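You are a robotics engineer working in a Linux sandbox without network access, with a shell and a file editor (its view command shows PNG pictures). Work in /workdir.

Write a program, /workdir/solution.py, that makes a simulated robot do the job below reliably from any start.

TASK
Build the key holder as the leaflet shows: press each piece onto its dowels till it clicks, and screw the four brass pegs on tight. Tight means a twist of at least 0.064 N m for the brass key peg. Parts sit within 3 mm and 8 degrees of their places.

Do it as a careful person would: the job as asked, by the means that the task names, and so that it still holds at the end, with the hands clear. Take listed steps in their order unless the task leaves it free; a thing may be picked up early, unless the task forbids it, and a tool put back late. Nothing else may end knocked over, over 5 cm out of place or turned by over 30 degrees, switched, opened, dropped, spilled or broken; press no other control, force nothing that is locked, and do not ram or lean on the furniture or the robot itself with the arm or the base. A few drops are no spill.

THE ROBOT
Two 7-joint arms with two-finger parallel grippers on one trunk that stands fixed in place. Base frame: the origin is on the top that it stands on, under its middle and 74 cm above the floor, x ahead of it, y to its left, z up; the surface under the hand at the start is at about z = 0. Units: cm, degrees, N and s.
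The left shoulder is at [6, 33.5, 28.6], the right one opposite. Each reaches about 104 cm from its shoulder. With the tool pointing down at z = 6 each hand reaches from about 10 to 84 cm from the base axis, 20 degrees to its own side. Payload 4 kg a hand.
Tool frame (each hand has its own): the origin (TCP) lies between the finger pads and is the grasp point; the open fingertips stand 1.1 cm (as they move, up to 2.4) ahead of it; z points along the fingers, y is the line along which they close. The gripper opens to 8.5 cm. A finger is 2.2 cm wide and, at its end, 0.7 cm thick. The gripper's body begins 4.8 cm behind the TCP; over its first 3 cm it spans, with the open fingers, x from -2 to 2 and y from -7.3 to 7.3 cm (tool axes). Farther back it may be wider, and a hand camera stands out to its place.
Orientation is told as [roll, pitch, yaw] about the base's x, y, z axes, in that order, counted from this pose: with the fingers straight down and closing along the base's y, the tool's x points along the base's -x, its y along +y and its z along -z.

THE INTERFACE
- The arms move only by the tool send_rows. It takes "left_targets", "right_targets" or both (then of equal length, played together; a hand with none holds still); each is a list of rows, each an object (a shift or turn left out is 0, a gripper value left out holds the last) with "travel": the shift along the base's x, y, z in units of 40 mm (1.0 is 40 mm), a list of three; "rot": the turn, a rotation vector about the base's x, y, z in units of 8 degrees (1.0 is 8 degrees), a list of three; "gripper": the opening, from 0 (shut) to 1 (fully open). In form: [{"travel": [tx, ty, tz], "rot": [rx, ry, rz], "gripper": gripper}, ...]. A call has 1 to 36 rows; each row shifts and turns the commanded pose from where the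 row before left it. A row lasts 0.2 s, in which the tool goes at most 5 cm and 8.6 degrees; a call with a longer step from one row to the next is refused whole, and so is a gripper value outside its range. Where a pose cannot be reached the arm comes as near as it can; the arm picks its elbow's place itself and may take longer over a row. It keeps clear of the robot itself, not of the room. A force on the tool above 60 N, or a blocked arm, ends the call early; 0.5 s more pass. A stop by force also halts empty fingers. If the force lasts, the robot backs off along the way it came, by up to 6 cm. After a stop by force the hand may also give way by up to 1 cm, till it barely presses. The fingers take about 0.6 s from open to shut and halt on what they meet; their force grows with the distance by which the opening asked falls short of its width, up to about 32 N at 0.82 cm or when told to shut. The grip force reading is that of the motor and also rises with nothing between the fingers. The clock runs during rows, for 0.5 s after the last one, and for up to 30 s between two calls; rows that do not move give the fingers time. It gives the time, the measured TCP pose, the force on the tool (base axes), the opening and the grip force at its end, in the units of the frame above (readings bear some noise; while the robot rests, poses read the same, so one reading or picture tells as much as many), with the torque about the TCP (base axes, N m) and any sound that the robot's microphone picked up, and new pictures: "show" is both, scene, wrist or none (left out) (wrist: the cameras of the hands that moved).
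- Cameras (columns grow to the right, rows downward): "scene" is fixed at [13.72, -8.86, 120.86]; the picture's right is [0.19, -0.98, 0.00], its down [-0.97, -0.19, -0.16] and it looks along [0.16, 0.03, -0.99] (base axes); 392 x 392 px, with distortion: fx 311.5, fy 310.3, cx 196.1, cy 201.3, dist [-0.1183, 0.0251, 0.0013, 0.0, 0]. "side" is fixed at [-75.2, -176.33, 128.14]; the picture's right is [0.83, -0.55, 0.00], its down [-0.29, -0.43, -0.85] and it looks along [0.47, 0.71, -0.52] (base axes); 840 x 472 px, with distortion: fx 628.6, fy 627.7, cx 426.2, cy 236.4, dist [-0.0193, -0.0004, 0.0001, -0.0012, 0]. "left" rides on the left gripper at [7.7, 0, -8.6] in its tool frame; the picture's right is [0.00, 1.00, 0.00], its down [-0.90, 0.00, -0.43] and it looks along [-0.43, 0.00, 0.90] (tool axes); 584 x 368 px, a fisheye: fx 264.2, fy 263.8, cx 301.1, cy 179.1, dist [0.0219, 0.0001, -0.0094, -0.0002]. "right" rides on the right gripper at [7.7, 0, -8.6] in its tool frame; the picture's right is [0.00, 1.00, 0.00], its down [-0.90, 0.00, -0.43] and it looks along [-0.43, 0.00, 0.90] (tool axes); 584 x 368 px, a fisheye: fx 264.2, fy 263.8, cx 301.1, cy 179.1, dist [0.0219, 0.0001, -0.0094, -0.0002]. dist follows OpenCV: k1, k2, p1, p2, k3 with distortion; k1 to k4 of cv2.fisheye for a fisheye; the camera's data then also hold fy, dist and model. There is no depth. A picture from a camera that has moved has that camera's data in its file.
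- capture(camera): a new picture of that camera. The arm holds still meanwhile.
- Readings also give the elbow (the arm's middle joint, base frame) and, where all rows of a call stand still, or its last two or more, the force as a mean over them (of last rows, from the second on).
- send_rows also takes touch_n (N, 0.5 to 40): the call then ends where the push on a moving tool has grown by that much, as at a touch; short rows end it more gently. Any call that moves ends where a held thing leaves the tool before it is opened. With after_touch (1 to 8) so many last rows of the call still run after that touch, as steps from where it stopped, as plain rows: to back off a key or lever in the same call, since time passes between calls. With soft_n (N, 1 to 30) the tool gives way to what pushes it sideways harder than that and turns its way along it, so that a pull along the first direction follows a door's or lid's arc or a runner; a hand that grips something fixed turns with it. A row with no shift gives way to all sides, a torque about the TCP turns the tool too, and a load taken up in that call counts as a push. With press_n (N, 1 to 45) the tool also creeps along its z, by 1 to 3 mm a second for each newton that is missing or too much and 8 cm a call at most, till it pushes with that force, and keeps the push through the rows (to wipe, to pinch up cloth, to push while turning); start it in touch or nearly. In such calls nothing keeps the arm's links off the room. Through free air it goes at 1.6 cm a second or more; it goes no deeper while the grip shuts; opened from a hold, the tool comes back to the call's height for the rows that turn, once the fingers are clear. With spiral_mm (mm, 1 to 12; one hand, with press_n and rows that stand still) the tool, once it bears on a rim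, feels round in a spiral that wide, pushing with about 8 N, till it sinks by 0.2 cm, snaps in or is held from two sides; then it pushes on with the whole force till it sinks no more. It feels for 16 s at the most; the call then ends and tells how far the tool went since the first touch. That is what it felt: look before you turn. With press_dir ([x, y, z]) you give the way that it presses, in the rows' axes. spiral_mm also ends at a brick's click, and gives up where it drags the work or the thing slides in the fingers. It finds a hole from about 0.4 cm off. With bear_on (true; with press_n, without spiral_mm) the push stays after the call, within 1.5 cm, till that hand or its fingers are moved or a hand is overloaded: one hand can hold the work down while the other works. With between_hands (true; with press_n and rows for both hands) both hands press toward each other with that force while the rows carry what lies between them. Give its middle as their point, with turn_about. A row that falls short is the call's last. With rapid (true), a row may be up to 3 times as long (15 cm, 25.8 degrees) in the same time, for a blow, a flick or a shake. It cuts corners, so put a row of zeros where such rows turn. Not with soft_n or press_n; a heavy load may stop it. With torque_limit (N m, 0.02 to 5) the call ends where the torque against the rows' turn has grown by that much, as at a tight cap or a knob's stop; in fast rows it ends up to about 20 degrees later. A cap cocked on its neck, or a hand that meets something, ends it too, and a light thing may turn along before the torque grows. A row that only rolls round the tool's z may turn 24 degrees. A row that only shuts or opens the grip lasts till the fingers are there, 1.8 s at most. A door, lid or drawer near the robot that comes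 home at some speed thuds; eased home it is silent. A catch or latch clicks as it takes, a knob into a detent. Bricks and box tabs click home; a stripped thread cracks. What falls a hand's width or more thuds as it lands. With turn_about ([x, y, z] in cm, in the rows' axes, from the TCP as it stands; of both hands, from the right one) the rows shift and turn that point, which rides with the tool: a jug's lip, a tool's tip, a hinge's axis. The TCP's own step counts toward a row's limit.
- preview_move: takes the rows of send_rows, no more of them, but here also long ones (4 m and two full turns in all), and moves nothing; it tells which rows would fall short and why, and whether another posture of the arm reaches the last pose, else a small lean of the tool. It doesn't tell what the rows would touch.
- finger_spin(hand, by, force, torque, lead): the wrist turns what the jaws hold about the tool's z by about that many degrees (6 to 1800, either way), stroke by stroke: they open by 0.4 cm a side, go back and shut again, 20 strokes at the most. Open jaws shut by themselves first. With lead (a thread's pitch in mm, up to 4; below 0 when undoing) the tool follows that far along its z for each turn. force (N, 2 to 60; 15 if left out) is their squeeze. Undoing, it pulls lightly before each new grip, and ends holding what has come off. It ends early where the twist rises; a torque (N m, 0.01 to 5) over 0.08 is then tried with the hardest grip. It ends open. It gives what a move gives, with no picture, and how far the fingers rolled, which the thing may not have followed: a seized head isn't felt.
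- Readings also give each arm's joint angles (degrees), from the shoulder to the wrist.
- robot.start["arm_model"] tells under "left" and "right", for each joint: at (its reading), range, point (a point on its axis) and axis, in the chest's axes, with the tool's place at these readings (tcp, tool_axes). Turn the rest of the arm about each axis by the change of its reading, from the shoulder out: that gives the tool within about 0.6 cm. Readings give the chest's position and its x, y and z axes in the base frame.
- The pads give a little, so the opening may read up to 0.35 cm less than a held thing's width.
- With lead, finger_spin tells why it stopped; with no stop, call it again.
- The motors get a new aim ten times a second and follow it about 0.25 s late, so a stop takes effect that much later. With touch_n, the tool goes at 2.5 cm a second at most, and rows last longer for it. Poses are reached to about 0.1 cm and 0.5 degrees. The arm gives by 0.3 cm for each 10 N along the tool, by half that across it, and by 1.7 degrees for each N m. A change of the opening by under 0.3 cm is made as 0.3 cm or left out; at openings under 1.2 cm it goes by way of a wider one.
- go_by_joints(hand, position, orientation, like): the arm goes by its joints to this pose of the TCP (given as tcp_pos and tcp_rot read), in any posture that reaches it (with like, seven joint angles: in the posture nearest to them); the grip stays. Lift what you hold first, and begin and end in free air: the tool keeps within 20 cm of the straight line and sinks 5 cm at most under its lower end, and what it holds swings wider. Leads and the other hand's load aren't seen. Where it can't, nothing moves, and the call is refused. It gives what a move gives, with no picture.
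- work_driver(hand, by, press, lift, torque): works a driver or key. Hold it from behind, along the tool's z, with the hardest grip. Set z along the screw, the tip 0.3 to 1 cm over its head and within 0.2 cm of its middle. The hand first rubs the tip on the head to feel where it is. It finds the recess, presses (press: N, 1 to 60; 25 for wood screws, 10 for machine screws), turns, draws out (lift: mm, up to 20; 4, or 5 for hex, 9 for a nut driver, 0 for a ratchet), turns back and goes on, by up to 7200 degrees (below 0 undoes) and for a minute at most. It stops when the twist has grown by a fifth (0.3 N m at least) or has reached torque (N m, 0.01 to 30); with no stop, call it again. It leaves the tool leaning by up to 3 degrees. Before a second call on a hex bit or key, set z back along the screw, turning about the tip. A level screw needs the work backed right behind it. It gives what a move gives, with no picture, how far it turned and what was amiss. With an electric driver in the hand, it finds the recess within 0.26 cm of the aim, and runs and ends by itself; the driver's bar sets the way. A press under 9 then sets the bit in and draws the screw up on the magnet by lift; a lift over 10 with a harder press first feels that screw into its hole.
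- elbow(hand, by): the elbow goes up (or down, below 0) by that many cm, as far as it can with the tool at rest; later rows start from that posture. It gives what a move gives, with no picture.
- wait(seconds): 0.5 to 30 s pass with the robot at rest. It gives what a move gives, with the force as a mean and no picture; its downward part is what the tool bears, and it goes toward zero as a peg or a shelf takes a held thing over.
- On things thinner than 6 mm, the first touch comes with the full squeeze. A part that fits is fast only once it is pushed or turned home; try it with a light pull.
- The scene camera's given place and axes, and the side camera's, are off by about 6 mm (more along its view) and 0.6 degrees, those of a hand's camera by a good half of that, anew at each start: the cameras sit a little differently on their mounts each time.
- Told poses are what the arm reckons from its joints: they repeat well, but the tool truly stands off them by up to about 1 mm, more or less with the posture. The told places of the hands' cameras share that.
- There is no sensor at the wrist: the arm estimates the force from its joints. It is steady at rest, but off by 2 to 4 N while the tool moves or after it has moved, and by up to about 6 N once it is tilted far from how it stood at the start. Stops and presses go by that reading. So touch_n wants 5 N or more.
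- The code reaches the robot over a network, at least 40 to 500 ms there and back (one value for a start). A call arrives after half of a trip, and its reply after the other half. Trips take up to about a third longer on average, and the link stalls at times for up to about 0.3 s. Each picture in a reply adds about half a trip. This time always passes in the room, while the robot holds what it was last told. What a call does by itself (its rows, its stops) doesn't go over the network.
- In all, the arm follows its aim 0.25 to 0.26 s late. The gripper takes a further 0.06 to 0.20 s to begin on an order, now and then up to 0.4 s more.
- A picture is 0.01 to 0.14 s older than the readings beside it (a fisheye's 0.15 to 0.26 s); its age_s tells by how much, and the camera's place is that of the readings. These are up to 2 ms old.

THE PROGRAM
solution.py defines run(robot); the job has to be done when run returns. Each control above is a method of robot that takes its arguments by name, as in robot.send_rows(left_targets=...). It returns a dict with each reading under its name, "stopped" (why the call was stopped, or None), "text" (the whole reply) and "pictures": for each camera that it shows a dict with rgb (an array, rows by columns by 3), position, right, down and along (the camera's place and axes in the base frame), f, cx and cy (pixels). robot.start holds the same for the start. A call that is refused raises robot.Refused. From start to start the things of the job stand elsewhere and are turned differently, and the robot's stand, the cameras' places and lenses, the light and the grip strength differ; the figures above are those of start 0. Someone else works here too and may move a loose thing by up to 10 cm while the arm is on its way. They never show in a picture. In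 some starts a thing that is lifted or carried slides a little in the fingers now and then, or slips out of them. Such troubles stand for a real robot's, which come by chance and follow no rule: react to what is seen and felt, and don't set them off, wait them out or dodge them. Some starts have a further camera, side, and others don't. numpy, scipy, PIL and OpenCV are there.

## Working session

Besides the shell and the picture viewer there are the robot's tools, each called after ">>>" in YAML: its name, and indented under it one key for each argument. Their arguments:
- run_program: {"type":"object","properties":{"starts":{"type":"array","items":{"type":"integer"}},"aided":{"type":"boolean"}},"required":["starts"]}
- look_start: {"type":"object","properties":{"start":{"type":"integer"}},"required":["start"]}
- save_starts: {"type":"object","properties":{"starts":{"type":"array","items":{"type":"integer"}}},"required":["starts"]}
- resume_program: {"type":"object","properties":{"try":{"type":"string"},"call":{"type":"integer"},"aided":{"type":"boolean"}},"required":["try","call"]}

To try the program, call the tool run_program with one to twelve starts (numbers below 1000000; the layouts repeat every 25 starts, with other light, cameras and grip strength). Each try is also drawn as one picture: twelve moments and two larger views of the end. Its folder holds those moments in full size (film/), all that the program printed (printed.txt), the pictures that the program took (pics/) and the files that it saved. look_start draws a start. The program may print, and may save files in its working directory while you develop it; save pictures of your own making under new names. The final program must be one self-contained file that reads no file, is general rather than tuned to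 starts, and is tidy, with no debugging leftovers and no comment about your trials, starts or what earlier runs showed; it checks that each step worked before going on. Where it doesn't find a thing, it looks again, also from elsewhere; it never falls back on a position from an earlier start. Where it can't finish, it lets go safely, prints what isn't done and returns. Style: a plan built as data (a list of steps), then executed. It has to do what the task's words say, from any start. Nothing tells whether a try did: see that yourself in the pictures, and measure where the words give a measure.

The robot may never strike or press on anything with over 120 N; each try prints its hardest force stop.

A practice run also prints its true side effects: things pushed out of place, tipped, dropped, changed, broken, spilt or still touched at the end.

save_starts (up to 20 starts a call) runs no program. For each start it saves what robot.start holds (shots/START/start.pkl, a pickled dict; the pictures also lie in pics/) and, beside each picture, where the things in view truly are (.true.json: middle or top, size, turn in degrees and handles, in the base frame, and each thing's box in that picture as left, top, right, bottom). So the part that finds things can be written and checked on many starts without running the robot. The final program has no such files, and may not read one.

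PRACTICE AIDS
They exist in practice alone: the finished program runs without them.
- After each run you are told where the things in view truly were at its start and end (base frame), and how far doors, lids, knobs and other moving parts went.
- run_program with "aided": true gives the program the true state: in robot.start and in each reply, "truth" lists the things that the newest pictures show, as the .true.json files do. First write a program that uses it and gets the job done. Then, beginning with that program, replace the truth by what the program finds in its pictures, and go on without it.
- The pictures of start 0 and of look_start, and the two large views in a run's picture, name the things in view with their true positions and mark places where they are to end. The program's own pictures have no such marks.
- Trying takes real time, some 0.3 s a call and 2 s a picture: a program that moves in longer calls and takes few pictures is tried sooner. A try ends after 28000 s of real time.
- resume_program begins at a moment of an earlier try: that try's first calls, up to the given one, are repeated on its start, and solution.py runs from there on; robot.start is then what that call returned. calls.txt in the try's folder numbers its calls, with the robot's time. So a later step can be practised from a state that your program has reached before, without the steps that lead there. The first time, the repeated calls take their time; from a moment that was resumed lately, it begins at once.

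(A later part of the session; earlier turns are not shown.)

View /workdir/pics/m.png

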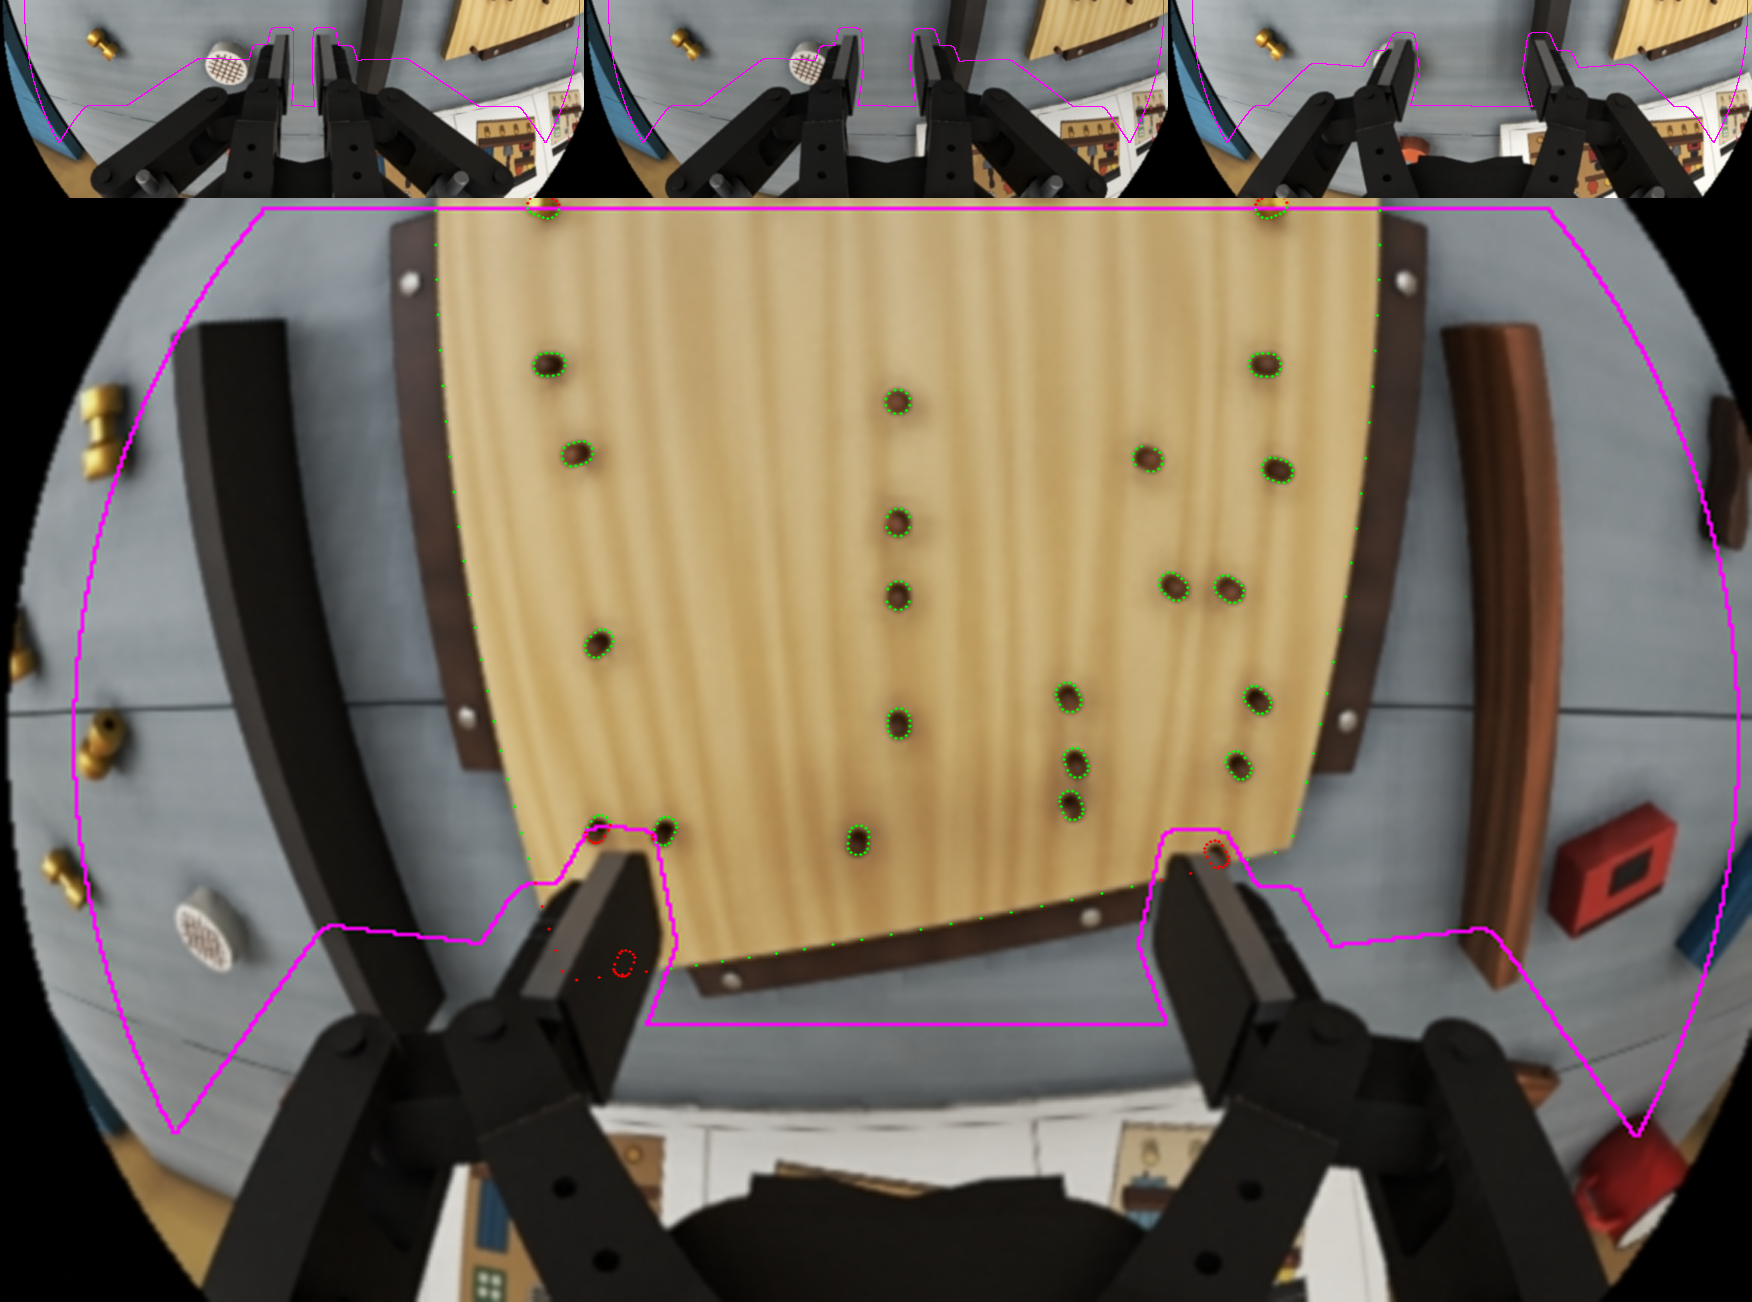

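```bash
cd /workdir; ls -la . src dev runs shots | head -120; cat src/a_geom.py
```

```text
.:
total 48
drwxr-xr-x  8 agent agent 4096 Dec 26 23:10 .
drwxr-xr-x 22 root  root  4096 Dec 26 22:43 ..
drwxr-xr-x  2 agent agent 4096 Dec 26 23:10 dev
drwxr-xr-x  2 agent agent 4096 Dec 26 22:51 pics
drwxr-xr-x  8 agent agent 4096 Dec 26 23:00 runs
drwxr-xr-x 27 agent agent 4096 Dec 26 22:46 shots
-rw-r--r--  1 agent agent 6786 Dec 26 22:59 solution.py
drwxr-xr-x  2 agent agent 4096 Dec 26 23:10 src
drwxr-xr-x  3 agent agent 4096 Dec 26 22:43 start0
-rw-r--r--  1 agent agent  675 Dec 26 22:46 summ.py
-rw-r--r--  1 agent agent  449 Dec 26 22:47 summ2.py

dev:
total 64
drwxr-xr-x 2 agent agent 4096 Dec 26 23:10 .
drwxr-xr-x 8 agent agent 4096 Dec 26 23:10 ..
-rw-r--r-- 1 agent agent 4398 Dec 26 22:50 base.py
-rw-r--r-- 1 agent agent 1163 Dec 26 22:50 e1.py
-rw-r--r-- 1 agent agent 1714 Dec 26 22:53 e2.py
-rw-r--r-- 1 agent agent 2007 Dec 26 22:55 e3.py
-rw-r--r-- 1 agent agent 2388 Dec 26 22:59 e4.py
-rw-r--r-- 1 agent agent 1427 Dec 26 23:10 lib.py
-rw-r--r-- 1 agent agent  686 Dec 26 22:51 mont.py
-rw-r--r-- 1 agent agent  591 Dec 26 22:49 t1.py
-rw-r--r-- 1 agent agent 1551 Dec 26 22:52 t2.py
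-rw-r--r-- 1 agent agent 2525 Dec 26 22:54 t3.py
-rw-r--r-- 1 agent agent  819 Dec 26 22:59 t4.py
-rw-r--r-- 1 agent agent 1551 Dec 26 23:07 t5.py
-rw-r--r-- 1 agent agent  672 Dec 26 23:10 t6.py

runs:
total 32
drwxr-xr-x 8 agent agent 4096 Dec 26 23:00 .
drwxr-xr-x 8 agent agent 4096 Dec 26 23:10 ..
drwxr-xr-x 4 agent agent 4096 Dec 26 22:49 003_start0
drwxr-xr-x 4 agent agent 4096 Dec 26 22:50 004_start0
drwxr-xr-x 4 agent agent 4096 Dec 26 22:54 005_start0
drwxr-xr-x 4 agent agent 4096 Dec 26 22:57 006_start2
drwxr-xr-x 4 agent agent 4096 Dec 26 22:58 006_start4
drwxr-xr-x 4 agent agent 4096 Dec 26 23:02 007_start0

shots:
total 108
drwxr-xr-x 27 agent agent 4096 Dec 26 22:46 .
drwxr-xr-x  8 agent agent 4096 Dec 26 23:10 ..
drwxr-xr-x  3 agent agent 4096 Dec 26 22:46 0
drwxr-xr-x  3 agent agent 4096 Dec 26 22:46 1
drwxr-xr-x  3 agent agent 4096 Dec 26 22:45 10
drwxr-xr-x  3 agent agent 4096 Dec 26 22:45 11
drwxr-xr-x  3 agent agent 4096 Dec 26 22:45 12
drwxr-xr-x  3 agent agent 4096 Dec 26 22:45 13
drwxr-xr-x  3 agent agent 4096 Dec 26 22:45 14
drwxr-xr-x  3 agent agent 4096 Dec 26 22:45 15
drwxr-xr-x  3 agent agent 4096 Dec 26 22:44 16
drwxr-xr-x  3 agent agent 4096 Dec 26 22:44 17
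drwxr-xr-x  3 agent agent 4096 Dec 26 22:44 18
drwxr-xr-x  3 agent agent 4096 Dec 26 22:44 19
drwxr-xr-x  3 agent agent 4096 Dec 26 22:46 2
drwxr-xr-x  3 agent agent 4096 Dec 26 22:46 20
drwxr-xr-x  3 agent agent 4096 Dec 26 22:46 21
drwxr-xr-x  3 agent agent 4096 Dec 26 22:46 22
drwxr-xr-x  3 agent agent 4096 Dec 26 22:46 23
drwxr-xr-x  3 agent agent 4096 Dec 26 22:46 24
drwxr-xr-x  3 agent agent 4096 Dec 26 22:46 3
drwxr-xr-x  3 agent agent 4096 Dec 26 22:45 4
drwxr-xr-x  3 agent agent 4096 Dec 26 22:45 5
drwxr-xr-x  3 agent agent 4096 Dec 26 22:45 6
drwxr-xr-x  3 agent agent 4096 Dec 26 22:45 7
drwxr-xr-x  3 agent agent 4096 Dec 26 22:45 8
drwxr-xr-x  3 agent agent 4096 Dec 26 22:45 9

src:
total 32
drwxr-xr-x 2 agent agent  4096 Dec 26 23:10 .
drwxr-xr-x 8 agent agent  4096 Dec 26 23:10 ..
-rw-r--r-- 1 agent agent  5743 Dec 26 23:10 a_geom.py
-rw-r--r-- 1 agent agent  2932 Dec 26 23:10 b_kit.py
-rw-r--r-- 1 agent agent 11799 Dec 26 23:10 c_view.py
"""Builds the key holder: pieces are pressed onto their dowels, pegs screwed onto their studs.

Lengths are in cm and angles in degrees. Poses are 4 x 4 matrices in the base frame.
"""
import math
from dataclasses import dataclass, field

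import cv2
import numpy as np
from scipy.spatial.transform import Rotation


# ---------------------------------------------------------------------------------------------
# Poses
# ---------------------------------------------------------------------------------------------

def shift(x=0.0, y=0.0, z=0.0):
    pose = np.eye(4)
    pose[:3, 3] = x, y, z
    return pose


def turn(x=0.0, y=0.0, z=0.0):
    """The turn with this rotation vector."""
    pose = np.eye(4)
    pose[:3, :3] = Rotation.from_rotvec([x, y, z], degrees=True).as_matrix()
    return pose


def inverse(pose):
    return np.linalg.inv(pose)


def apply(pose, points):
    return np.asarray(points, float) @ pose[:3, :3].T + pose[:3, 3]


def rotvec(pose):
    return Rotation.from_matrix(pose[:3, :3]).as_rotvec(degrees=True)


def heading(vector):
    return math.degrees(math.atan2(vector[1], vector[0]))


def angle_between(u, v):
    return math.degrees(math.atan2(np.linalg.norm(np.cross(u, v)), np.dot(u, v)))


def wrap(angle, period=360.0):
    return (angle + period / 2) % period - period / 2


def unit(vectors):
    return vectors / np.maximum(np.linalg.norm(vectors, axis=-1, keepdims=True), 1e-9)


def nudged(pose, step, axes=np.eye(3)):
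    """The pose shifted by step[:3] and turned about its own origin by step[3:], in these axes."""
    out = turn(*(axes @ step[3:])) @ pose
    out[:3, 3] = pose[:3, 3] + axes @ step[:3]
    return out


def difference(pose, other):
    """The step for nudged() that leads from other to pose."""
    return np.r_[pose[:3, 3] - other[:3, 3], rotvec(pose @ inverse(other))]


def distance(pose, other):
    """How far apart two poses are on the table."""
    return float(np.linalg.norm(pose[:2, 3] - other[:2, 3]))


UP = np.array([0.0, 0.0, 1.0])
DOWN = turn(y=180)


# ---------------------------------------------------------------------------------------------
# Shapes
# ---------------------------------------------------------------------------------------------

def rectangle(width, length, x=0.0, y=0.0):
    return np.array([(1, -1), (1, 1), (-1, 1), (-1, -1)]) * (width / 2, length / 2) + (x, y)


def circle(radius, x=0.0, y=0.0, corners=24):
    angles = np.arange(corners) * 2 * math.pi / corners
    return radius * np.c_[np.cos(angles), np.sin(angles)] + (x, y)


def mirrored(*half):
    """A closed outline from the corners of its right half, given from the bottom up."""
    return np.array([*half, *[(-x, y) for x, y in reversed(half)]], float)


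class Solid:
    """An outline, scaled by a profile of (scale, z), with marks painted on its top.

    It keeps points along its edges, each with the normals of the two faces that meet there.
    """
    CELL = 0.05

    def __init__(self, outline, profile, marks=(), spacing=0.25):
        self.outline = np.array(outline, float)
        self.scales, self.levels = np.array(profile, float).T
        self.top = self.levels[-1]
        rings = np.array([np.c_[self.outline * s, np.full(len(outline), z)] for s, z in profile])
        self.corners = rings.reshape(-1, 3)
        self.size = np.ptp(self.corners, axis=0)
        following = np.roll(rings, -1, axis=1)
        walls = unit(np.cross(following[:-1] - rings[:-1], rings[1:] - rings[:-1]))
        caps = np.tile(UP, (1, len(outline), 1))
        faces = np.concatenate([-caps, walls, caps])
        edges = []
        for i, j in np.ndindex(*rings.shape[:2]):
            edges.append((rings[i, j], following[i, j], faces[i, j], faces[i + 1, j]))
            if i + 1 < len(rings):
                edges.append((rings[i, j], rings[i + 1, j], walls[i, j - 1], walls[i, j]))
        for mark in marks:
            mark = np.c_[mark, np.full(len(mark), self.top)]
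            edges += [(a, b, UP, UP) for a, b in zip(mark, np.roll(mark, -1, axis=0))][:1 if len(mark) == 2 else None]
        rows = []
        for a, b, first, second in edges:
            length = np.linalg.norm(b - a)
            count = max(1, round(length / spacing))
            rows += [np.r_[a + (b - a) * (k + 0.5) / count, (b - a) / length, first, second, length / count]
                     for k in range(count)]
        self.edges = np.array(rows)
        self.origin = self.outline.min(axis=0) - 2 * self.CELL
        cells = (self.outline - self.origin) / self.CELL
        self.mask = np.zeros(np.ceil(cells.max(axis=0))[::-1].astype(int) + 3, np.uint8)
        cv2.fillPoly(self.mask, [np.round(cells).astype(np.int32)], 1)

    def contains(self, points):
        scale = np.interp(points[..., 2], self.levels, self.scales)
        cells = np.round((points[..., :2] / scale[..., None] - self.origin) / self.CELL).astype(int)
        cells = np.clip(cells, 0, np.array(self.mask.shape[::-1]) - 1)
        within = (points[..., 2] > self.levels[0]) & (points[..., 2] < self.top)
        return within & (self.mask[cells[..., 1], cells[..., 0]] > 0)


def slab(outline, height, marks=(), spacing=0.25):
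    """A flat piece cut to this outline, with its origin at half height."""
    return Solid(outline, [(1, -height / 2), (1, height / 2)], marks, spacing)


def bar(length, height):
    return slab(rectangle(length, 1.4), height, spacing=0.4)


BOARD_TOP = 1.2
DOWEL_HEIGHT = 0.8
BOARD = Solid([(12.5, -6.4), (12.5, 20.6), (-12.5, 14.6), (-12.5, -6.4)], [(1, 0), (1, BOARD_TOP)], spacing=1.0)
DOWEL = Solid(circle(1, corners=12), [(0.3, 0), (0.3, 0.7), (0.22, DOWEL_HEIGHT)], spacing=0.3)
STUD = Solid(circle(1, corners=12), [(0.27, 0), (0.27, 0.8)], spacing=0.3)
```

```bash
cd /workdir; cat src/b_kit.py; cat src/c_view.py
```

```text
# ---------------------------------------------------------------------------------------------
# The kit, as the leaflet shows it. Board frame: x to the right, y toward the roof.
# ---------------------------------------------------------------------------------------------

@dataclass(eq=False)
class Kind:
    name: str
    solid: Solid
    holes: list
    period: float                   # it looks the same after a turn of so many degrees
    colours: list = None

    @property
    def height(self):
        return self.solid.size[2]


def pair(x, y):
    return [(-x, -y), (x, y)]


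WINDOW = Kind("window", slab(rectangle(4.2, 4.2), 1.6, [rectangle(1.35, 1.35, *c) for c in rectangle(1.72, 1.72)]), pair(1.1, 0), 90)
DOOR = Kind("door", slab(rectangle(4.2, 8.4), 1.6), pair(0, 2.6), 180)
SIEVE = Kind("sieve", slab(circle(1.9, corners=36), 1.6), [(0, 0)], 90)
PESTLE = Kind("pestle", slab(mirrored((0.5, -2.9), (0.8, -2.5), (0.8, -1.2), (0.5, -0.5), (0.5, 0.5), (0.8, 1.2), (0.8, 2.5), (0.5, 2.9)), 1.8), pair(0, 1.8), 180)
POT = Kind("pot", slab(mirrored((1.1, -1.3), (1.8, -0.6), (1.9, 0.2), (1.4, 1.3)), 2.0), pair(0.8, 0), 360)
MORTAR = Kind("mortar", slab(mirrored((1.7, -2.2), (1.7, -1.5), (1.0, -0.7), (1.83, 0.6), (1.9, 2.2)), 2.2), pair(0, 1.5), 360)
STOVE = Kind("stove", slab(rectangle(6.0, 3.8), 2.2, [rectangle(2.65, 1.75, 0, -0.65), rectangle(5.7, 0.5, 0, 1.5)]), pair(1.8, 0), 360)
ROOF = Kind("roof", bar(26.6, 4.0), pair(10, 0), 180)
LEDGE = Kind("ledge", bar(24.0, 3.2), pair(9, 0), 180)
SHELF = Kind("shelf", bar(8.8, 2.6), pair(2.8, 0), 180)
JAR = Kind("water jar", slab(mirrored((0.85, -1.9), (1.5, -0.8), (1.5, 0.4), (0.7, 1.2), (0.9, 1.9)), 2.0), pair(0, 0.7), 360)
CHEESE = Kind("cheese", slab(circle(1.3), 1.8), [(0, 0)], 0)
PEG = Kind("brass peg", Solid(circle(1), [(0.9, -1.7), (0.9, -0.55), (0.5, -0.5), (0.5, 0.4), (1.0, 0.7), (1.0, 1.35), (0.6, 1.7)]), [(0, 0)], 0)


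@dataclass(eq=False)
class Step:
    page: int
    kind: Kind
    place: tuple                    # x, y and turn on the board

    @property
    def seat(self):
        x, y, angle = self.place
        return shift(x, y, BOARD_TOP + self.kind.height / 2) @ turn(z=angle)

    @property
    def pins(self):
        pin = STUD if self.kind is PEG else DOWEL
        return [(pin, self.seat @ shift(x, y, -self.kind.height / 2)) for x, y in self.kind.holes]


PLAN = [
    Step(2, WINDOW, (8.4, 13.6, 0)),
    Step(2, DOOR, (8.4, 5.0, 0)),
    Step(2, PEG, (-9, -4.2, 0)),
    Step(2, PEG, (-3, -4.2, 0)),
    Step(2, PEG, (3, -4.2, 0)),
    Step(2, PEG, (9, -4.2, 0)),
    Step(3, SIEVE, (1.4, 13.8, 0)),
    Step(3, PESTLE, (0.2, 8.2, 0)),
    Step(3, POT, (-7.8, 6.0, 0)),
    Step(3, MORTAR, (0.2, 3.0, 0)),
    Step(3, STOVE, (-7.8, 2.7, 0)),
    Step(4, ROOF, (0, 16.8, 13.5)),
    Step(4, LEDGE, (0, 0, 0)),
    Step(4, SHELF, (-7.2, 9.2, 0)),
    Step(4, JAR, (-4.8, 11.9, 0)),
    Step(4, CHEESE, (-9.8, 11.3, 0)),
]


# ---------------------------------------------------------------------------------------------
# Pictures, and fitting shapes to them
# ---------------------------------------------------------------------------------------------

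def fingertip(width):
    """How far the fingertips stand ahead of the TCP at this opening."""
    return math.sqrt(5.72 ** 2 - (width / 2 - 0.5) ** 2) - 3.27


def box(xs, ys, zs):
    return np.array([(x, y, z) for x in xs for y in ys for z in zs], float)


def finger_boxes(width):
    """The pads, the links behind them and the gripper's body, in the tool frame."""
    half, tip = width / 2, fingertip(width)
    boxes = [box((-2, 2), (-7.3, 7.3), (-7.8, -4.8))]
    for side in (-1, 1):
        boxes.append(box((-1.1, 1.1), (side * half, side * (half + 0.8)), (tip - 3.8, tip)))
        boxes.append(box((-1.0, 1.0), (side * half, side * (half + 1.5)), (tip - 4.5, tip - 1.5)))
        boxes.append(np.r_[box((-1.9, 1.9), (side * (half + 0.1), side * (half + 3.3)), (tip - 3.9,)),
                           box((-1.9, 1.9), (side * 0.5, side * 7.3), (-7.0,))])
    return boxes


def sample(image, pixels):
    flat = pixels.reshape(len(pixels), -1, 2).astype(np.float32)
    values = cv2.remap(image, flat[..., 0], flat[..., 1], cv2.INTER_LINEAR, borderMode=cv2.BORDER_REPLICATE)
    return values.reshape(pixels.shape[:-1] + image.shape[2:])


class View:
    """A picture of a hand's fisheye camera; mount is the correction of the camera's told pose."""
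    DIRECTIONS = 12

    def __init__(self, picture, tool, width, mount):
        left, _, right = np.linalg.svd(np.array([picture[k] for k in ("right", "down", "along")], float).T)
        self.told = shift(*picture["position"])
        self.told[:3, :3] = left @ right
        self.pose = self.told @ mount
        self.tool = tool
        self.focal = np.array([picture["f"], picture["fy"]])
        self.centre = np.array([picture["cx"], picture["cy"]])
        self.lens = np.r_[np.array(picture["dist"], float)[3::-1], 1.0]
        self.image = cv2.GaussianBlur(np.asarray(picture["rgb"], np.float32), (0, 0), 0.6)
        rows, columns = np.indices(self.image.shape[:2])
        self.pixels = np.dstack([columns, rows]).astype(np.float32)
        self.in_lens = (np.linalg.norm((self.pixels - self.centre) / self.focal, axis=2) < 1.05).astype(np.uint8)
        self.in_lens[:3] = self.in_lens[-3:] = self.in_lens[:, :3] = self.in_lens[:, -3:] = 0
        self.free = self.in_lens.copy()
        for corners in finger_boxes(width):
            self.cover(apply(tool, corners), 3)
        self._edges = None

    @property
    def eye(self):
        return self.pose[:3, 3]

    def project(self, points):
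        local = (points - self.eye) @ self.pose[:3, :3]
        radius = np.hypot(local[..., 0], local[..., 1]) + 1e-9
        angle = np.minimum(np.arctan2(radius, local[..., 2]), 1.5)
        return local[..., :2] * (angle * np.polyval(self.lens, angle ** 2) / radius)[..., None] * self.focal + self.centre

    def on_level(self, pixels, z):
        """Where the rays of these pixels meet the level z."""
        flat = (pixels - self.centre) / self.focal
        bent = np.linalg.norm(flat, axis=-1, keepdims=True) + 1e-9
        angle = bent
        for _ in range(4):
            angle = bent / np.polyval(self.lens, angle ** 2)
        rays = np.concatenate([flat * np.sin(angle) / bent, np.cos(angle)], axis=-1) @ self.pose[:3, :3].T
        return self.eye + rays * (z - self.eye[2]) / np.minimum(rays[..., 2:], -0.05)

    def scale(self, point):
        """Pixels to the cm at this point."""
        return self.focal[0] / np.linalg.norm(point - self.eye)

    def outline(self, corners, margin=0):
        """The mask of the convex body with these corners."""
        mask = np.zeros_like(self.in_lens)
        between = np.linspace(0, 1, 9)[:, None, None, None]
        corners = corners[::max(1, len(corners) // 32) | 1]
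        points = (corners[:, None] * between + corners[None] * (1 - between)).reshape(-1, 3)
        hull = cv2.convexHull(np.round(self.project(points)).astype(np.int32))
        cv2.fillConvexPoly(mask, hull, 1)
        if margin:
            cv2.polylines(mask, [hull], True, 1, 2 * margin)
        return mask

    def cover(self, corners, margin):
        self.free[self.outline(corners, margin) > 0] = 0

    def shows(self, pixels, mask=None):
        cells = np.clip(np.round(pixels).astype(int), 0, np.array(self.free.shape[::-1]) - 1)
        return (self.free if mask is None else mask)[cells[..., 1], cells[..., 0]] > 0

    @property
    def edges(self):
        """For each direction, how clearly an edge with that normal runs through each pixel."""
        if self._edges is None:
            logs = np.log(self.image + 25)
            gx, gy = (cv2.Sobel(logs, cv2.CV_32F, *d, scale=1 / 8) for d in ((1, 0), (0, 1)))
            xx, xy, yy = (cv2.GaussianBlur((a * b).mean(axis=2), (0, 0), 0.8) for a, b in ((gx, gx), (gx, gy), (gy, gy)))
            strength = np.sqrt(np.hypot(xx - yy, 2 * xy))
            strength = strength / (strength + 0.035)
            normal = 0.5 * np.arctan2(2 * xy, xx - yy)
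            self._edges = np.array([strength * np.cos(normal - k * math.pi / self.DIRECTIONS) ** 8
                                    for k in range(self.DIRECTIONS)], np.float32)
        return self._edges


def visible_edges(view, bodies, blockers=(), depth=True):
    """Points, directions and lengths of the edges that the camera sees of (solid, pose) bodies."""
    found = []
    for solid, pose in bodies:
        edges = solid.edges
        sight = unit(apply(inverse(pose), view.eye) - edges[:, :3])
        first, second = (sight * edges[:, 6:9]).sum(axis=1), (sight * edges[:, 9:12]).sum(axis=1)
        bend = (edges[:, 6:9] * edges[:, 9:12]).sum(axis=1)
        wide = np.minimum(first, second) * view.scale(pose[:3, 3]) > 2.5
        keep = (first * second < 0) | (wide & ((bend < 0.75) | (bend > 0.9999)) & (solid not in (DOWEL, STUD)))
        keep &= np.abs((sight * edges[:, 3:6]).sum(axis=1)) < 0.93
        edges, sight = edges[keep], sight[keep]
        if depth and solid not in (DOWEL, STUD, BOARD):
            start = edges[:, :3] + 0.08 * unit(edges[:, 6:9] + edges[:, 9:12])
            path = start[:, None] + sight[:, None] * np.arange(0.2, 3.5, 0.25)[:, None]
            edges = edges[~solid.contains(path).any(axis=1)]
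        found.append(np.c_[apply(pose, edges[:, :3]), edges[:, 3:6] @ pose[:3, :3].T, edges[:, 12]])
    found = np.concatenate(found)
    sight = unit(view.eye - found[:, :3])
    for solid, pose in blockers:
        near = np.linalg.norm(found[:, :3] - pose[:3, 3], axis=1) < np.linalg.norm(solid.size) / 2 + 6
        path = found[near, None, :3] + sight[near, None] * np.arange(0.4, 7, 0.3)[:, None]
        near[near] = solid.contains(apply(inverse(pose), path)).any(axis=1)
        found, sight = found[~near], sight[~near]
    return found[:, :3], found[:, 3:6], found[:, 6]


def image_normals(view, points, directions):
    pixels = view.project(points)
    along = unit(view.project(points + 0.01 * directions) - pixels)
    return pixels, np.c_[-along[:, 1], along[:, 0]]


def best_shift(view, bodies, reach, mask=None, depth=False):
    """The shift in pixels at which the edges of the bodies match the picture best, and how well."""
    points, directions, lengths = visible_edges(view, bodies, depth=depth)
    pixels, normals = image_normals(view, points, directions)
    shown = np.flatnonzero(view.shows(pixels, mask))
    if len(shown) < max(8, 0.3 * len(points)):
        return np.zeros(2), 0.0
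    shown = shown[::max(1, len(shown) // 90)]
    bins = np.round(np.arctan2(normals[shown, 1], normals[shown, 0]) * View.DIRECTIONS / math.pi).astype(int)
    steps = np.arange(-reach, reach + 1)
    cells = np.round(pixels[shown]).astype(int)
    columns = np.clip(cells[:, 0, None] + steps, 0, view.free.shape[1] - 1)
    rows = np.clip(cells[:, 1, None] + steps, 0, view.free.shape[0] - 1)
    values = view.edges[bins[:, None, None] % View.DIRECTIONS, rows[:, :, None], columns[:, None, :]]
    scores = np.tensordot(lengths[shown] / lengths[shown].sum(), values, 1)
    row, column = np.unravel_index(scores.argmax(), scores.shape)
    return steps[[column, row]].astype(float), float(scores[row, column])


def shifted_in_picture(view, pose, pixels):
    """The pose moved on its level so that its origin moves by these pixels."""
    origin = pose[:3, 3]
    return shift(*(view.on_level(view.project(origin) + pixels, origin[2]) - origin)) @ pose


@dataclass
class Fit:
    pose: np.ndarray
    support: float          # the share of the expected edges that the picture bears out
    seen: float             # the share of them that lies in the picture's free part
    spread: np.ndarray      # covariance of the step for nudged()


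def refine(view, bodies, pose, slack, axes=np.eye(3), blockers=(), mask=None, windows=(2.5, 2.0, 1.5, 1.0, 1.0, 0.8)):
    """Moves a group of bodies, given in the frame pose, onto the picture's edges.

    slack says how far the pose may be off, as a step for nudged() in these axes.
    """
    slack = np.maximum(np.array(slack, float), 1e-4)
    start, total = pose, np.zeros(6)
    offsets = np.arange(-6, 6.1, 0.5)
    local = None
    for count, window in enumerate(windows):
        if count in (0, 2):
            points, directions, lengths = visible_edges(view, [(s, pose @ p) for s, p in bodies], blockers)
            shown = view.shows(view.project(points), mask)
            if shown.sum() < 8:
                return Fit(pose, 0.0, 0.0, np.diag(slack ** 2))
            seen = lengths[shown].sum() / lengths.sum()
            local, axial, lengths = apply(inverse(pose), points[shown]), directions[shown] @ pose[:3, :3], lengths[shown]
        points = apply(pose, local)
        pixels, normals = image_normals(view, points, axial @ pose[:3, :3].T)
        along = np.c_[normals[:, 1], -normals[:, 0]]
        grid = (pixels[:, None, None] + normals[:, None, None] * offsets[:, None, None]
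                + along[:, None, None] * np.array([-1.0, 0, 1.0])[:, None])
        colours = sample(view.image, grid).mean(axis=2)
        slope = np.sqrt(((colours[:, 2:] - colours[:, :-2]) ** 2).mean(axis=2))
        clarity = slope / (slope + 0.035 * (colours[:, 1:-1].mean(axis=2) + 25))
        peaks = (slope[:, 1:-1] >= slope[:, :-2]) & (slope[:, 1:-1] > slope[:, 2:])
        at = (peaks * clarity[:, 1:-1] ** 2 * np.exp(-0.5 * (offsets[2:-2] / window) ** 2)).argmax(axis=1) + 1
        index = np.arange(len(at))
        before, peak, after = (slope[index, at + k] for k in (-1, 0, 1))
        miss = offsets[at + 1] + np.clip(0.25 * (before - after) / np.minimum(before - 2 * peak + after, -1e-6), -0.3, 0.3)
        clear = clarity[index, at] * peaks[index, at - 1]
        pull = np.stack([((view.project(points + 0.01 * axis) - pixels) * normals).sum(axis=1) / 0.01
                         for axis in axes.T], axis=1)
        jacobian = np.c_[pull, np.cross((points - pose[:3, 3]) @ axes, pull) * math.pi / 180]
        worth = clear ** 2 * np.minimum(1.0, lengths * view.scale(pose[:3, 3]) / 6) / 0.4 ** 2
        step = np.zeros(6)
        for _ in range(4):
            weights = worth / (1 + ((miss - jacobian @ step) / (0.6 * window)) ** 2) ** 2
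            information = (jacobian.T * weights) @ jacobian + np.diag(slack ** -2)
            step = np.linalg.solve(information, (jacobian.T * weights) @ miss - total / slack ** 2)
        total += step
        pose = nudged(start, total, axes)
    agree = np.minimum(1.0, clear / 0.6) * np.exp(-0.5 * ((miss - jacobian @ step) / 0.9) ** 2)
    return Fit(pose, float(np.average(agree, weights=lengths)), float(seen), np.linalg.inv(information))
```

```bash
cd /workdir; cat dev/lib.py dev/mont.py dev/base.py; cat dev/e4.py
```

```text
import glob,pickle,json,time,sys,os
for _f in sorted(glob.glob('/workdir/src/[a-y]_*.py')):
    exec(compile(open(_f).read(),_f,'exec'))
from mont import mont
np.set_printoptions(precision=3,suppress=True,linewidth=170)
def toolpose(r,h):
    T=np.eye(4); T[:3,:3]=Rotation.from_euler('xyz',r[h+'_tcp_rot'],degrees=True).as_matrix(); T=T@DOWN; T[:3,3]=r[h+'_tcp_pos']; return T
def oldview(l,mount=np.eye(4)):
    d,r=l[1],l[2]
    h=min(('left','right'),key=lambda h:np.linalg.norm(np.array(r[h+'_tcp_pos'])-d['position']))
    v=View(d,toolpose(r,h),r[h+'_width'],mount); v.hand=h; v.rgb=d['rgb']; return v
def overlay(v,bodies,sc=3,crop=None,blockers=(),col=(0,255,0),im=None,showmask=False):
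    base=np.clip(v.image,0,255).astype(np.uint8) if im is None else None
    if im is None:
        if showmask:
            base=base.copy(); e=cv2.morphologyEx(v.free,cv2.MORPH_GRADIENT,np.ones((2,2)))>0; base[e]=(255,0,255)
        im=cv2.resize(base,None,fx=sc,fy=sc,interpolation=cv2.INTER_CUBIC)
    if bodies:
        P=visible_edges(v,bodies,blockers)[0]; uv=v.project(P)
        for (x,y),ok in zip(uv,v.shows(uv)):
            cv2.circle(im,(int(((x+.5)*sc-.5)*16),int(((y+.5)*sc-.5)*16)),14,col if ok else (255,0,0),-1,cv2.LINE_AA,4)
    if crop is not None:
        c=v.project(np.array(crop[0],float)); r=crop[1]
        im=cv2.getRectSubPix(im,(int(2*r*sc),int(2*r*sc)),(float(c[0]*sc),float(c[1]*sc)))
    return im
import sys,pickle,cv2,numpy as np
def mont(ims,cols,sc=1.0,out='../pics/m.png',labels=None):
    ims=[cv2.resize(np.ascontiguousarray(i),None,fx=sc,fy=sc,interpolation=cv2.INTER_CUBIC if sc>=1 else cv2.INTER_AREA) for i in ims]
    H=max(i.shape[0] for i in ims);W=max(i.shape[1] for i in ims)
    ims=[np.pad(i,((0,H-i.shape[0]),(0,W-i.shape[1]),(0,0))) for i in ims]
    if labels:
        for i,l in zip(ims,labels):
            cv2.putText(i,str(l),(4,16),0,0.5,(0,0,0),3);cv2.putText(i,str(l),(4,16),0,0.5,(255,255,0),1)
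    while len(ims)%cols: ims.append(np.zeros_like(ims[0]))
    cv2.imwrite(out,np.vstack([np.hstack(ims[i:i+cols]) for i in range(0,len(ims),cols)])[...,::-1])
import math, time, pickle
import cv2
import numpy as np
from scipy.spatial.transform import Rotation as Rot

R0 = np.diag([-1.0, 1.0, -1.0])
CAM_AT = np.array([7.7, 0.0, -8.6])
def rz(a): return Rot.from_euler('z', a, degrees=True).as_matrix()
def rv(v): return Rot.from_rotvec(np.asarray(v, float), degrees=True).as_matrix()
def rpy(r, p, y): return Rot.from_euler('xyz', [r, p, y], degrees=True).as_matrix() @ R0
def down(yaw): return rz(yaw) @ R0

class Cam:
    def __init__(s, d):
        s.d = d
        s.rgb = d.get('rgb')
        s.p = np.array(d['position'], float)
        M = np.array([d['right'], d['down'], d['along']], float).T
        u, _, vt = np.linalg.svd(M); s.R = u @ vt
        s.f = np.array([d['f'], d.get('fy', d['f'])]); s.c = np.array([d['cx'], d['cy']])
        s.k = np.array(d.get('dist', [0]*5), float); s.fish = d.get('model') == 'fisheye'
    def proj(s, P):
        q = (np.asarray(P, float) - s.p) @ s.R
        x, y, z = q[..., 0], q[..., 1], q[..., 2]
        if s.fish:
            r = np.hypot(x, y) + 1e-12; t = np.arctan2(r, z); t2 = t*t
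            td = t*(1+t2*(s.k[0]+t2*(s.k[1]+t2*(s.k[2]+t2*s.k[3]))))
            u, v = x*td/r, y*td/r
        else:
            x, y = x/z, y/z; r2 = x*x+y*y
            g = 1+r2*(s.k[0]+r2*(s.k[1]+r2*s.k[4]))
            u = x*g+2*s.k[2]*x*y+s.k[3]*(r2+2*x*x); v = y*g+s.k[2]*(r2+2*y*y)+2*s.k[3]*x*y
        return np.stack([u, v], -1)*s.f+s.c
    def ray(s, uv):
        n = (np.asarray(uv, float)-s.c)/s.f
        if s.fish:
            td = np.linalg.norm(n, axis=-1)+1e-12; t = td.copy()
            for _ in range(8):
                t2 = t*t; t = td/(1+t2*(s.k[0]+t2*(s.k[1]+t2*(s.k[2]+t2*s.k[3]))))
            d = np.concatenate([n*(np.sin(t)/td)[..., None], np.cos(t)[..., None]], -1)
        else:
            K = np.eye(3); m = cv2.undistortPoints(n.reshape(-1, 1, 2), K, s.k).reshape(n.shape)
            d = np.concatenate([m, np.ones(m.shape[:-1]+(1,))], -1); d /= np.linalg.norm(d, axis=-1, keepdims=True)
        return d @ s.R.T
    def at(s, uv, z):
        d = s.ray(uv); return s.p+d*((z-s.p[2])/d[..., 2])[..., None]

def tri(cams, uvs):
    A = np.zeros((3, 3)); b = np.zeros(3)
    for c, uv in zip(cams, uvs):
        d = c.ray(np.array(uv, float)); M = np.eye(3)-np.outer(d, d); A += M; b += M@c.p
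    return np.linalg.solve(A, b)

def ortho(cam, x0, x1, y0, y1, z, ppc):
    xs = np.arange(x1, x0, -1/ppc); ys = np.arange(y1, y0, -1/ppc)
    X, Y = np.meshgrid(xs, ys, indexing='ij')
    uv = cam.proj(np.stack([X, Y, np.full_like(X, z)], -1)).astype(np.float32)
    return cv2.remap(cam.rgb, uv[..., 0], uv[..., 1], cv2.INTER_CUBIC)

class Bot:
    def __init__(s, robot):
        s.r = robot; s.last = robot.start; s.n = 0; s.log = []
    def pose(s, h):
        return np.array(s.last[h+'_tcp_pos'], float), rpy(*s.last[h+'_tcp_rot'])
    def take(s, rep):
        s.last = rep
        return rep
    def rows(s, p0, Ra, p1, Rb, step=4.0, turn=8.0, grip=None, n=None):
        d = np.asarray(p1, float)-p0; w = Rot.from_matrix(Rb@Ra.T).as_rotvec(degrees=True)
        n = n or max(1, math.ceil(np.linalg.norm(d)/step), math.ceil(np.linalg.norm(w)/turn))
        row = {'travel': list(map(float, d/n/4)), 'rot': list(map(float, w/n/8))}
        if grip is not None: row['gripper'] = grip/8.5
        return [dict(row) for _ in range(n)]
    def send(s, h, rows, **kw):
        for i in range(0, len(rows), 36):
            rep = s.take(s.r.send_rows(**{h+'_targets': rows[i:i+36]}, **kw))
            if rep['stopped']: print('STOP', rep['stopped']); break
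        return rep
    def go(s, h, p, R=None, step=4.0, turn=8.0, grip=None, still=0, **kw):
        p0, Ra = s.pose(h)
        return s.send(h, s.rows(p0, Ra, p, Ra if R is None else R, step, turn, grip)+[{} for _ in range(still)], **kw)
    def snap(s, h, tag=''):
        rep = s.r.capture(camera=h)
        d = rep['pictures'][h]
        s.log.append((tag, d, {k: v for k, v in {**s.last, **rep}.items() if k != 'pictures'}))
        return Cam(d)
    def save(s, name='log.pkl'):
        pickle.dump(s.log, open(name, 'wb'))
    def show(s, h, tag=''):
        l = s.last
        print(tag, 't=%.1f' % l['time'], h, l[h+'_tcp_pos'], l[h+'_tcp_rot'], 'F', l[h+'_force'], 'M', l[h+'_moment'], 'w', l[h+'_width'], l[h+'_gripper_force'], 'q', l[h+'_joint angles'], l.get('stopped'), {k: v for k, v in l.items() if 'sound' in k})
def extra(l):
    return [x for x in l['text'].split('\n') if not x.startswith(('left_', 'right_', 'chest', 'time', 'left joints', 'right joints'))]
def run(robot):
    b = Bot(robot)
    T = {}
    for t in robot.start['truth']:
        T.setdefault(t['name'].split()[-1], t)
    def sh(h, tag):
        l = b.last; print(tag, l[h+'_tcp_pos'], l[h+'_tcp_rot'], 'F', l[h+'_force'], l[h+'_width'], [x[:150] for x in extra(l)])
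    jobs = [('right', 'window', 0, (8.4, 13.6), (0, 0)), ('left', 'door', 0, (8.4, 5.0), (0.15, 0)), ('right', 'sieve', 0, (1.4, 13.8), (0.25, 0)), ('left', 'stove', 0, (-7.8, 2.7), (0, 0)), ('right', 'roof', 103.5, (0, 16.8), (0, 0)), ('left', 'ledge', 90, (0, 0), (0, 0))]
    for h, nm, ang, ab, off in jobs:
        o = 'right' if h == 'left' else 'left'; sg = 1 if h == 'left' else -1
        t = T[nm]; c = np.array(t['centre']); top = t['foot_top_z'][1]
        b.go(o, [38, -sg*40, 25], down(0))
        yaw = sg*((sg*(t['yaw']+ang-90)+10) % 180-10)
        y2 = yaw+(-90-t['yaw']); y2 = sg*((sg*y2+30) % 360-30)
        if sg*y2 > 240: y2 -= sg*180; 
        b.go(h, [c[0], c[1], 15], down(yaw/2)); b.go(h, [c[0], c[1], 8], down(yaw), grip=7.0)
        gz = max(2.9, top+1.5)
        b.go(h, [c[0], c[1], gz], still=2)
        b.send(h, [{'gripper': 0}, {}, {}]); sh(h, nm+' grip'); p0, R0_ = b.pose(h)
        b.go(h, [c[0], c[1], gz+6])
        tgt = np.array([25.58+ab[1]-sg*0.045+off[0], -4.03-ab[0]+off[1], gz+1.2])
        tgt[:2] += rz(y2-yaw)[:2, 0]*((p0-c)@rz(0)[:, 0])*0
        b.go(h, (np.array([c[0], c[1], gz+6])+tgt+[0, 0, 6])/2, down((yaw+y2)/2))
        b.go(h, tgt+[0, 0, 1.5], down(y2), still=2); b.go(h, tgt+[0, 0, 1.2], down(y2), still=2); sh(h, 'over %s' % tgt); b.snap(h, nm)
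        b.go(h, tgt-[0, 0, 0.2], step=0.1, touch_n=6); sh(h, 'touch')
        for f in (8, 14, 20, 28, 40):
            b.send(h, [{}]*8, press_n=f); sh(h, 'press %d' % f)
            if 'click' in b.last['text']: break
        else:
            b.send(h, [{}]*8, press_n=30, spiral_mm=4); sh(h, 'spiral')
        print({k: v for k, v in b.last.items() if not k.startswith(('left', 'right', 'chest', 'truth', 'text'))})
        b.send(h, [{'gripper': (b.last[h+'_width']+0.8)/8.5}, {}]); p, R = b.pose(h)
        b.go(h, p+[0, 0, 8], still=2); b.snap(h, nm); b.go(h, [38, sg*25, 20], down(y2/2)); b.go(h, [38, sg*30, 20], down(0), grip=8.5)
    b.save()
```

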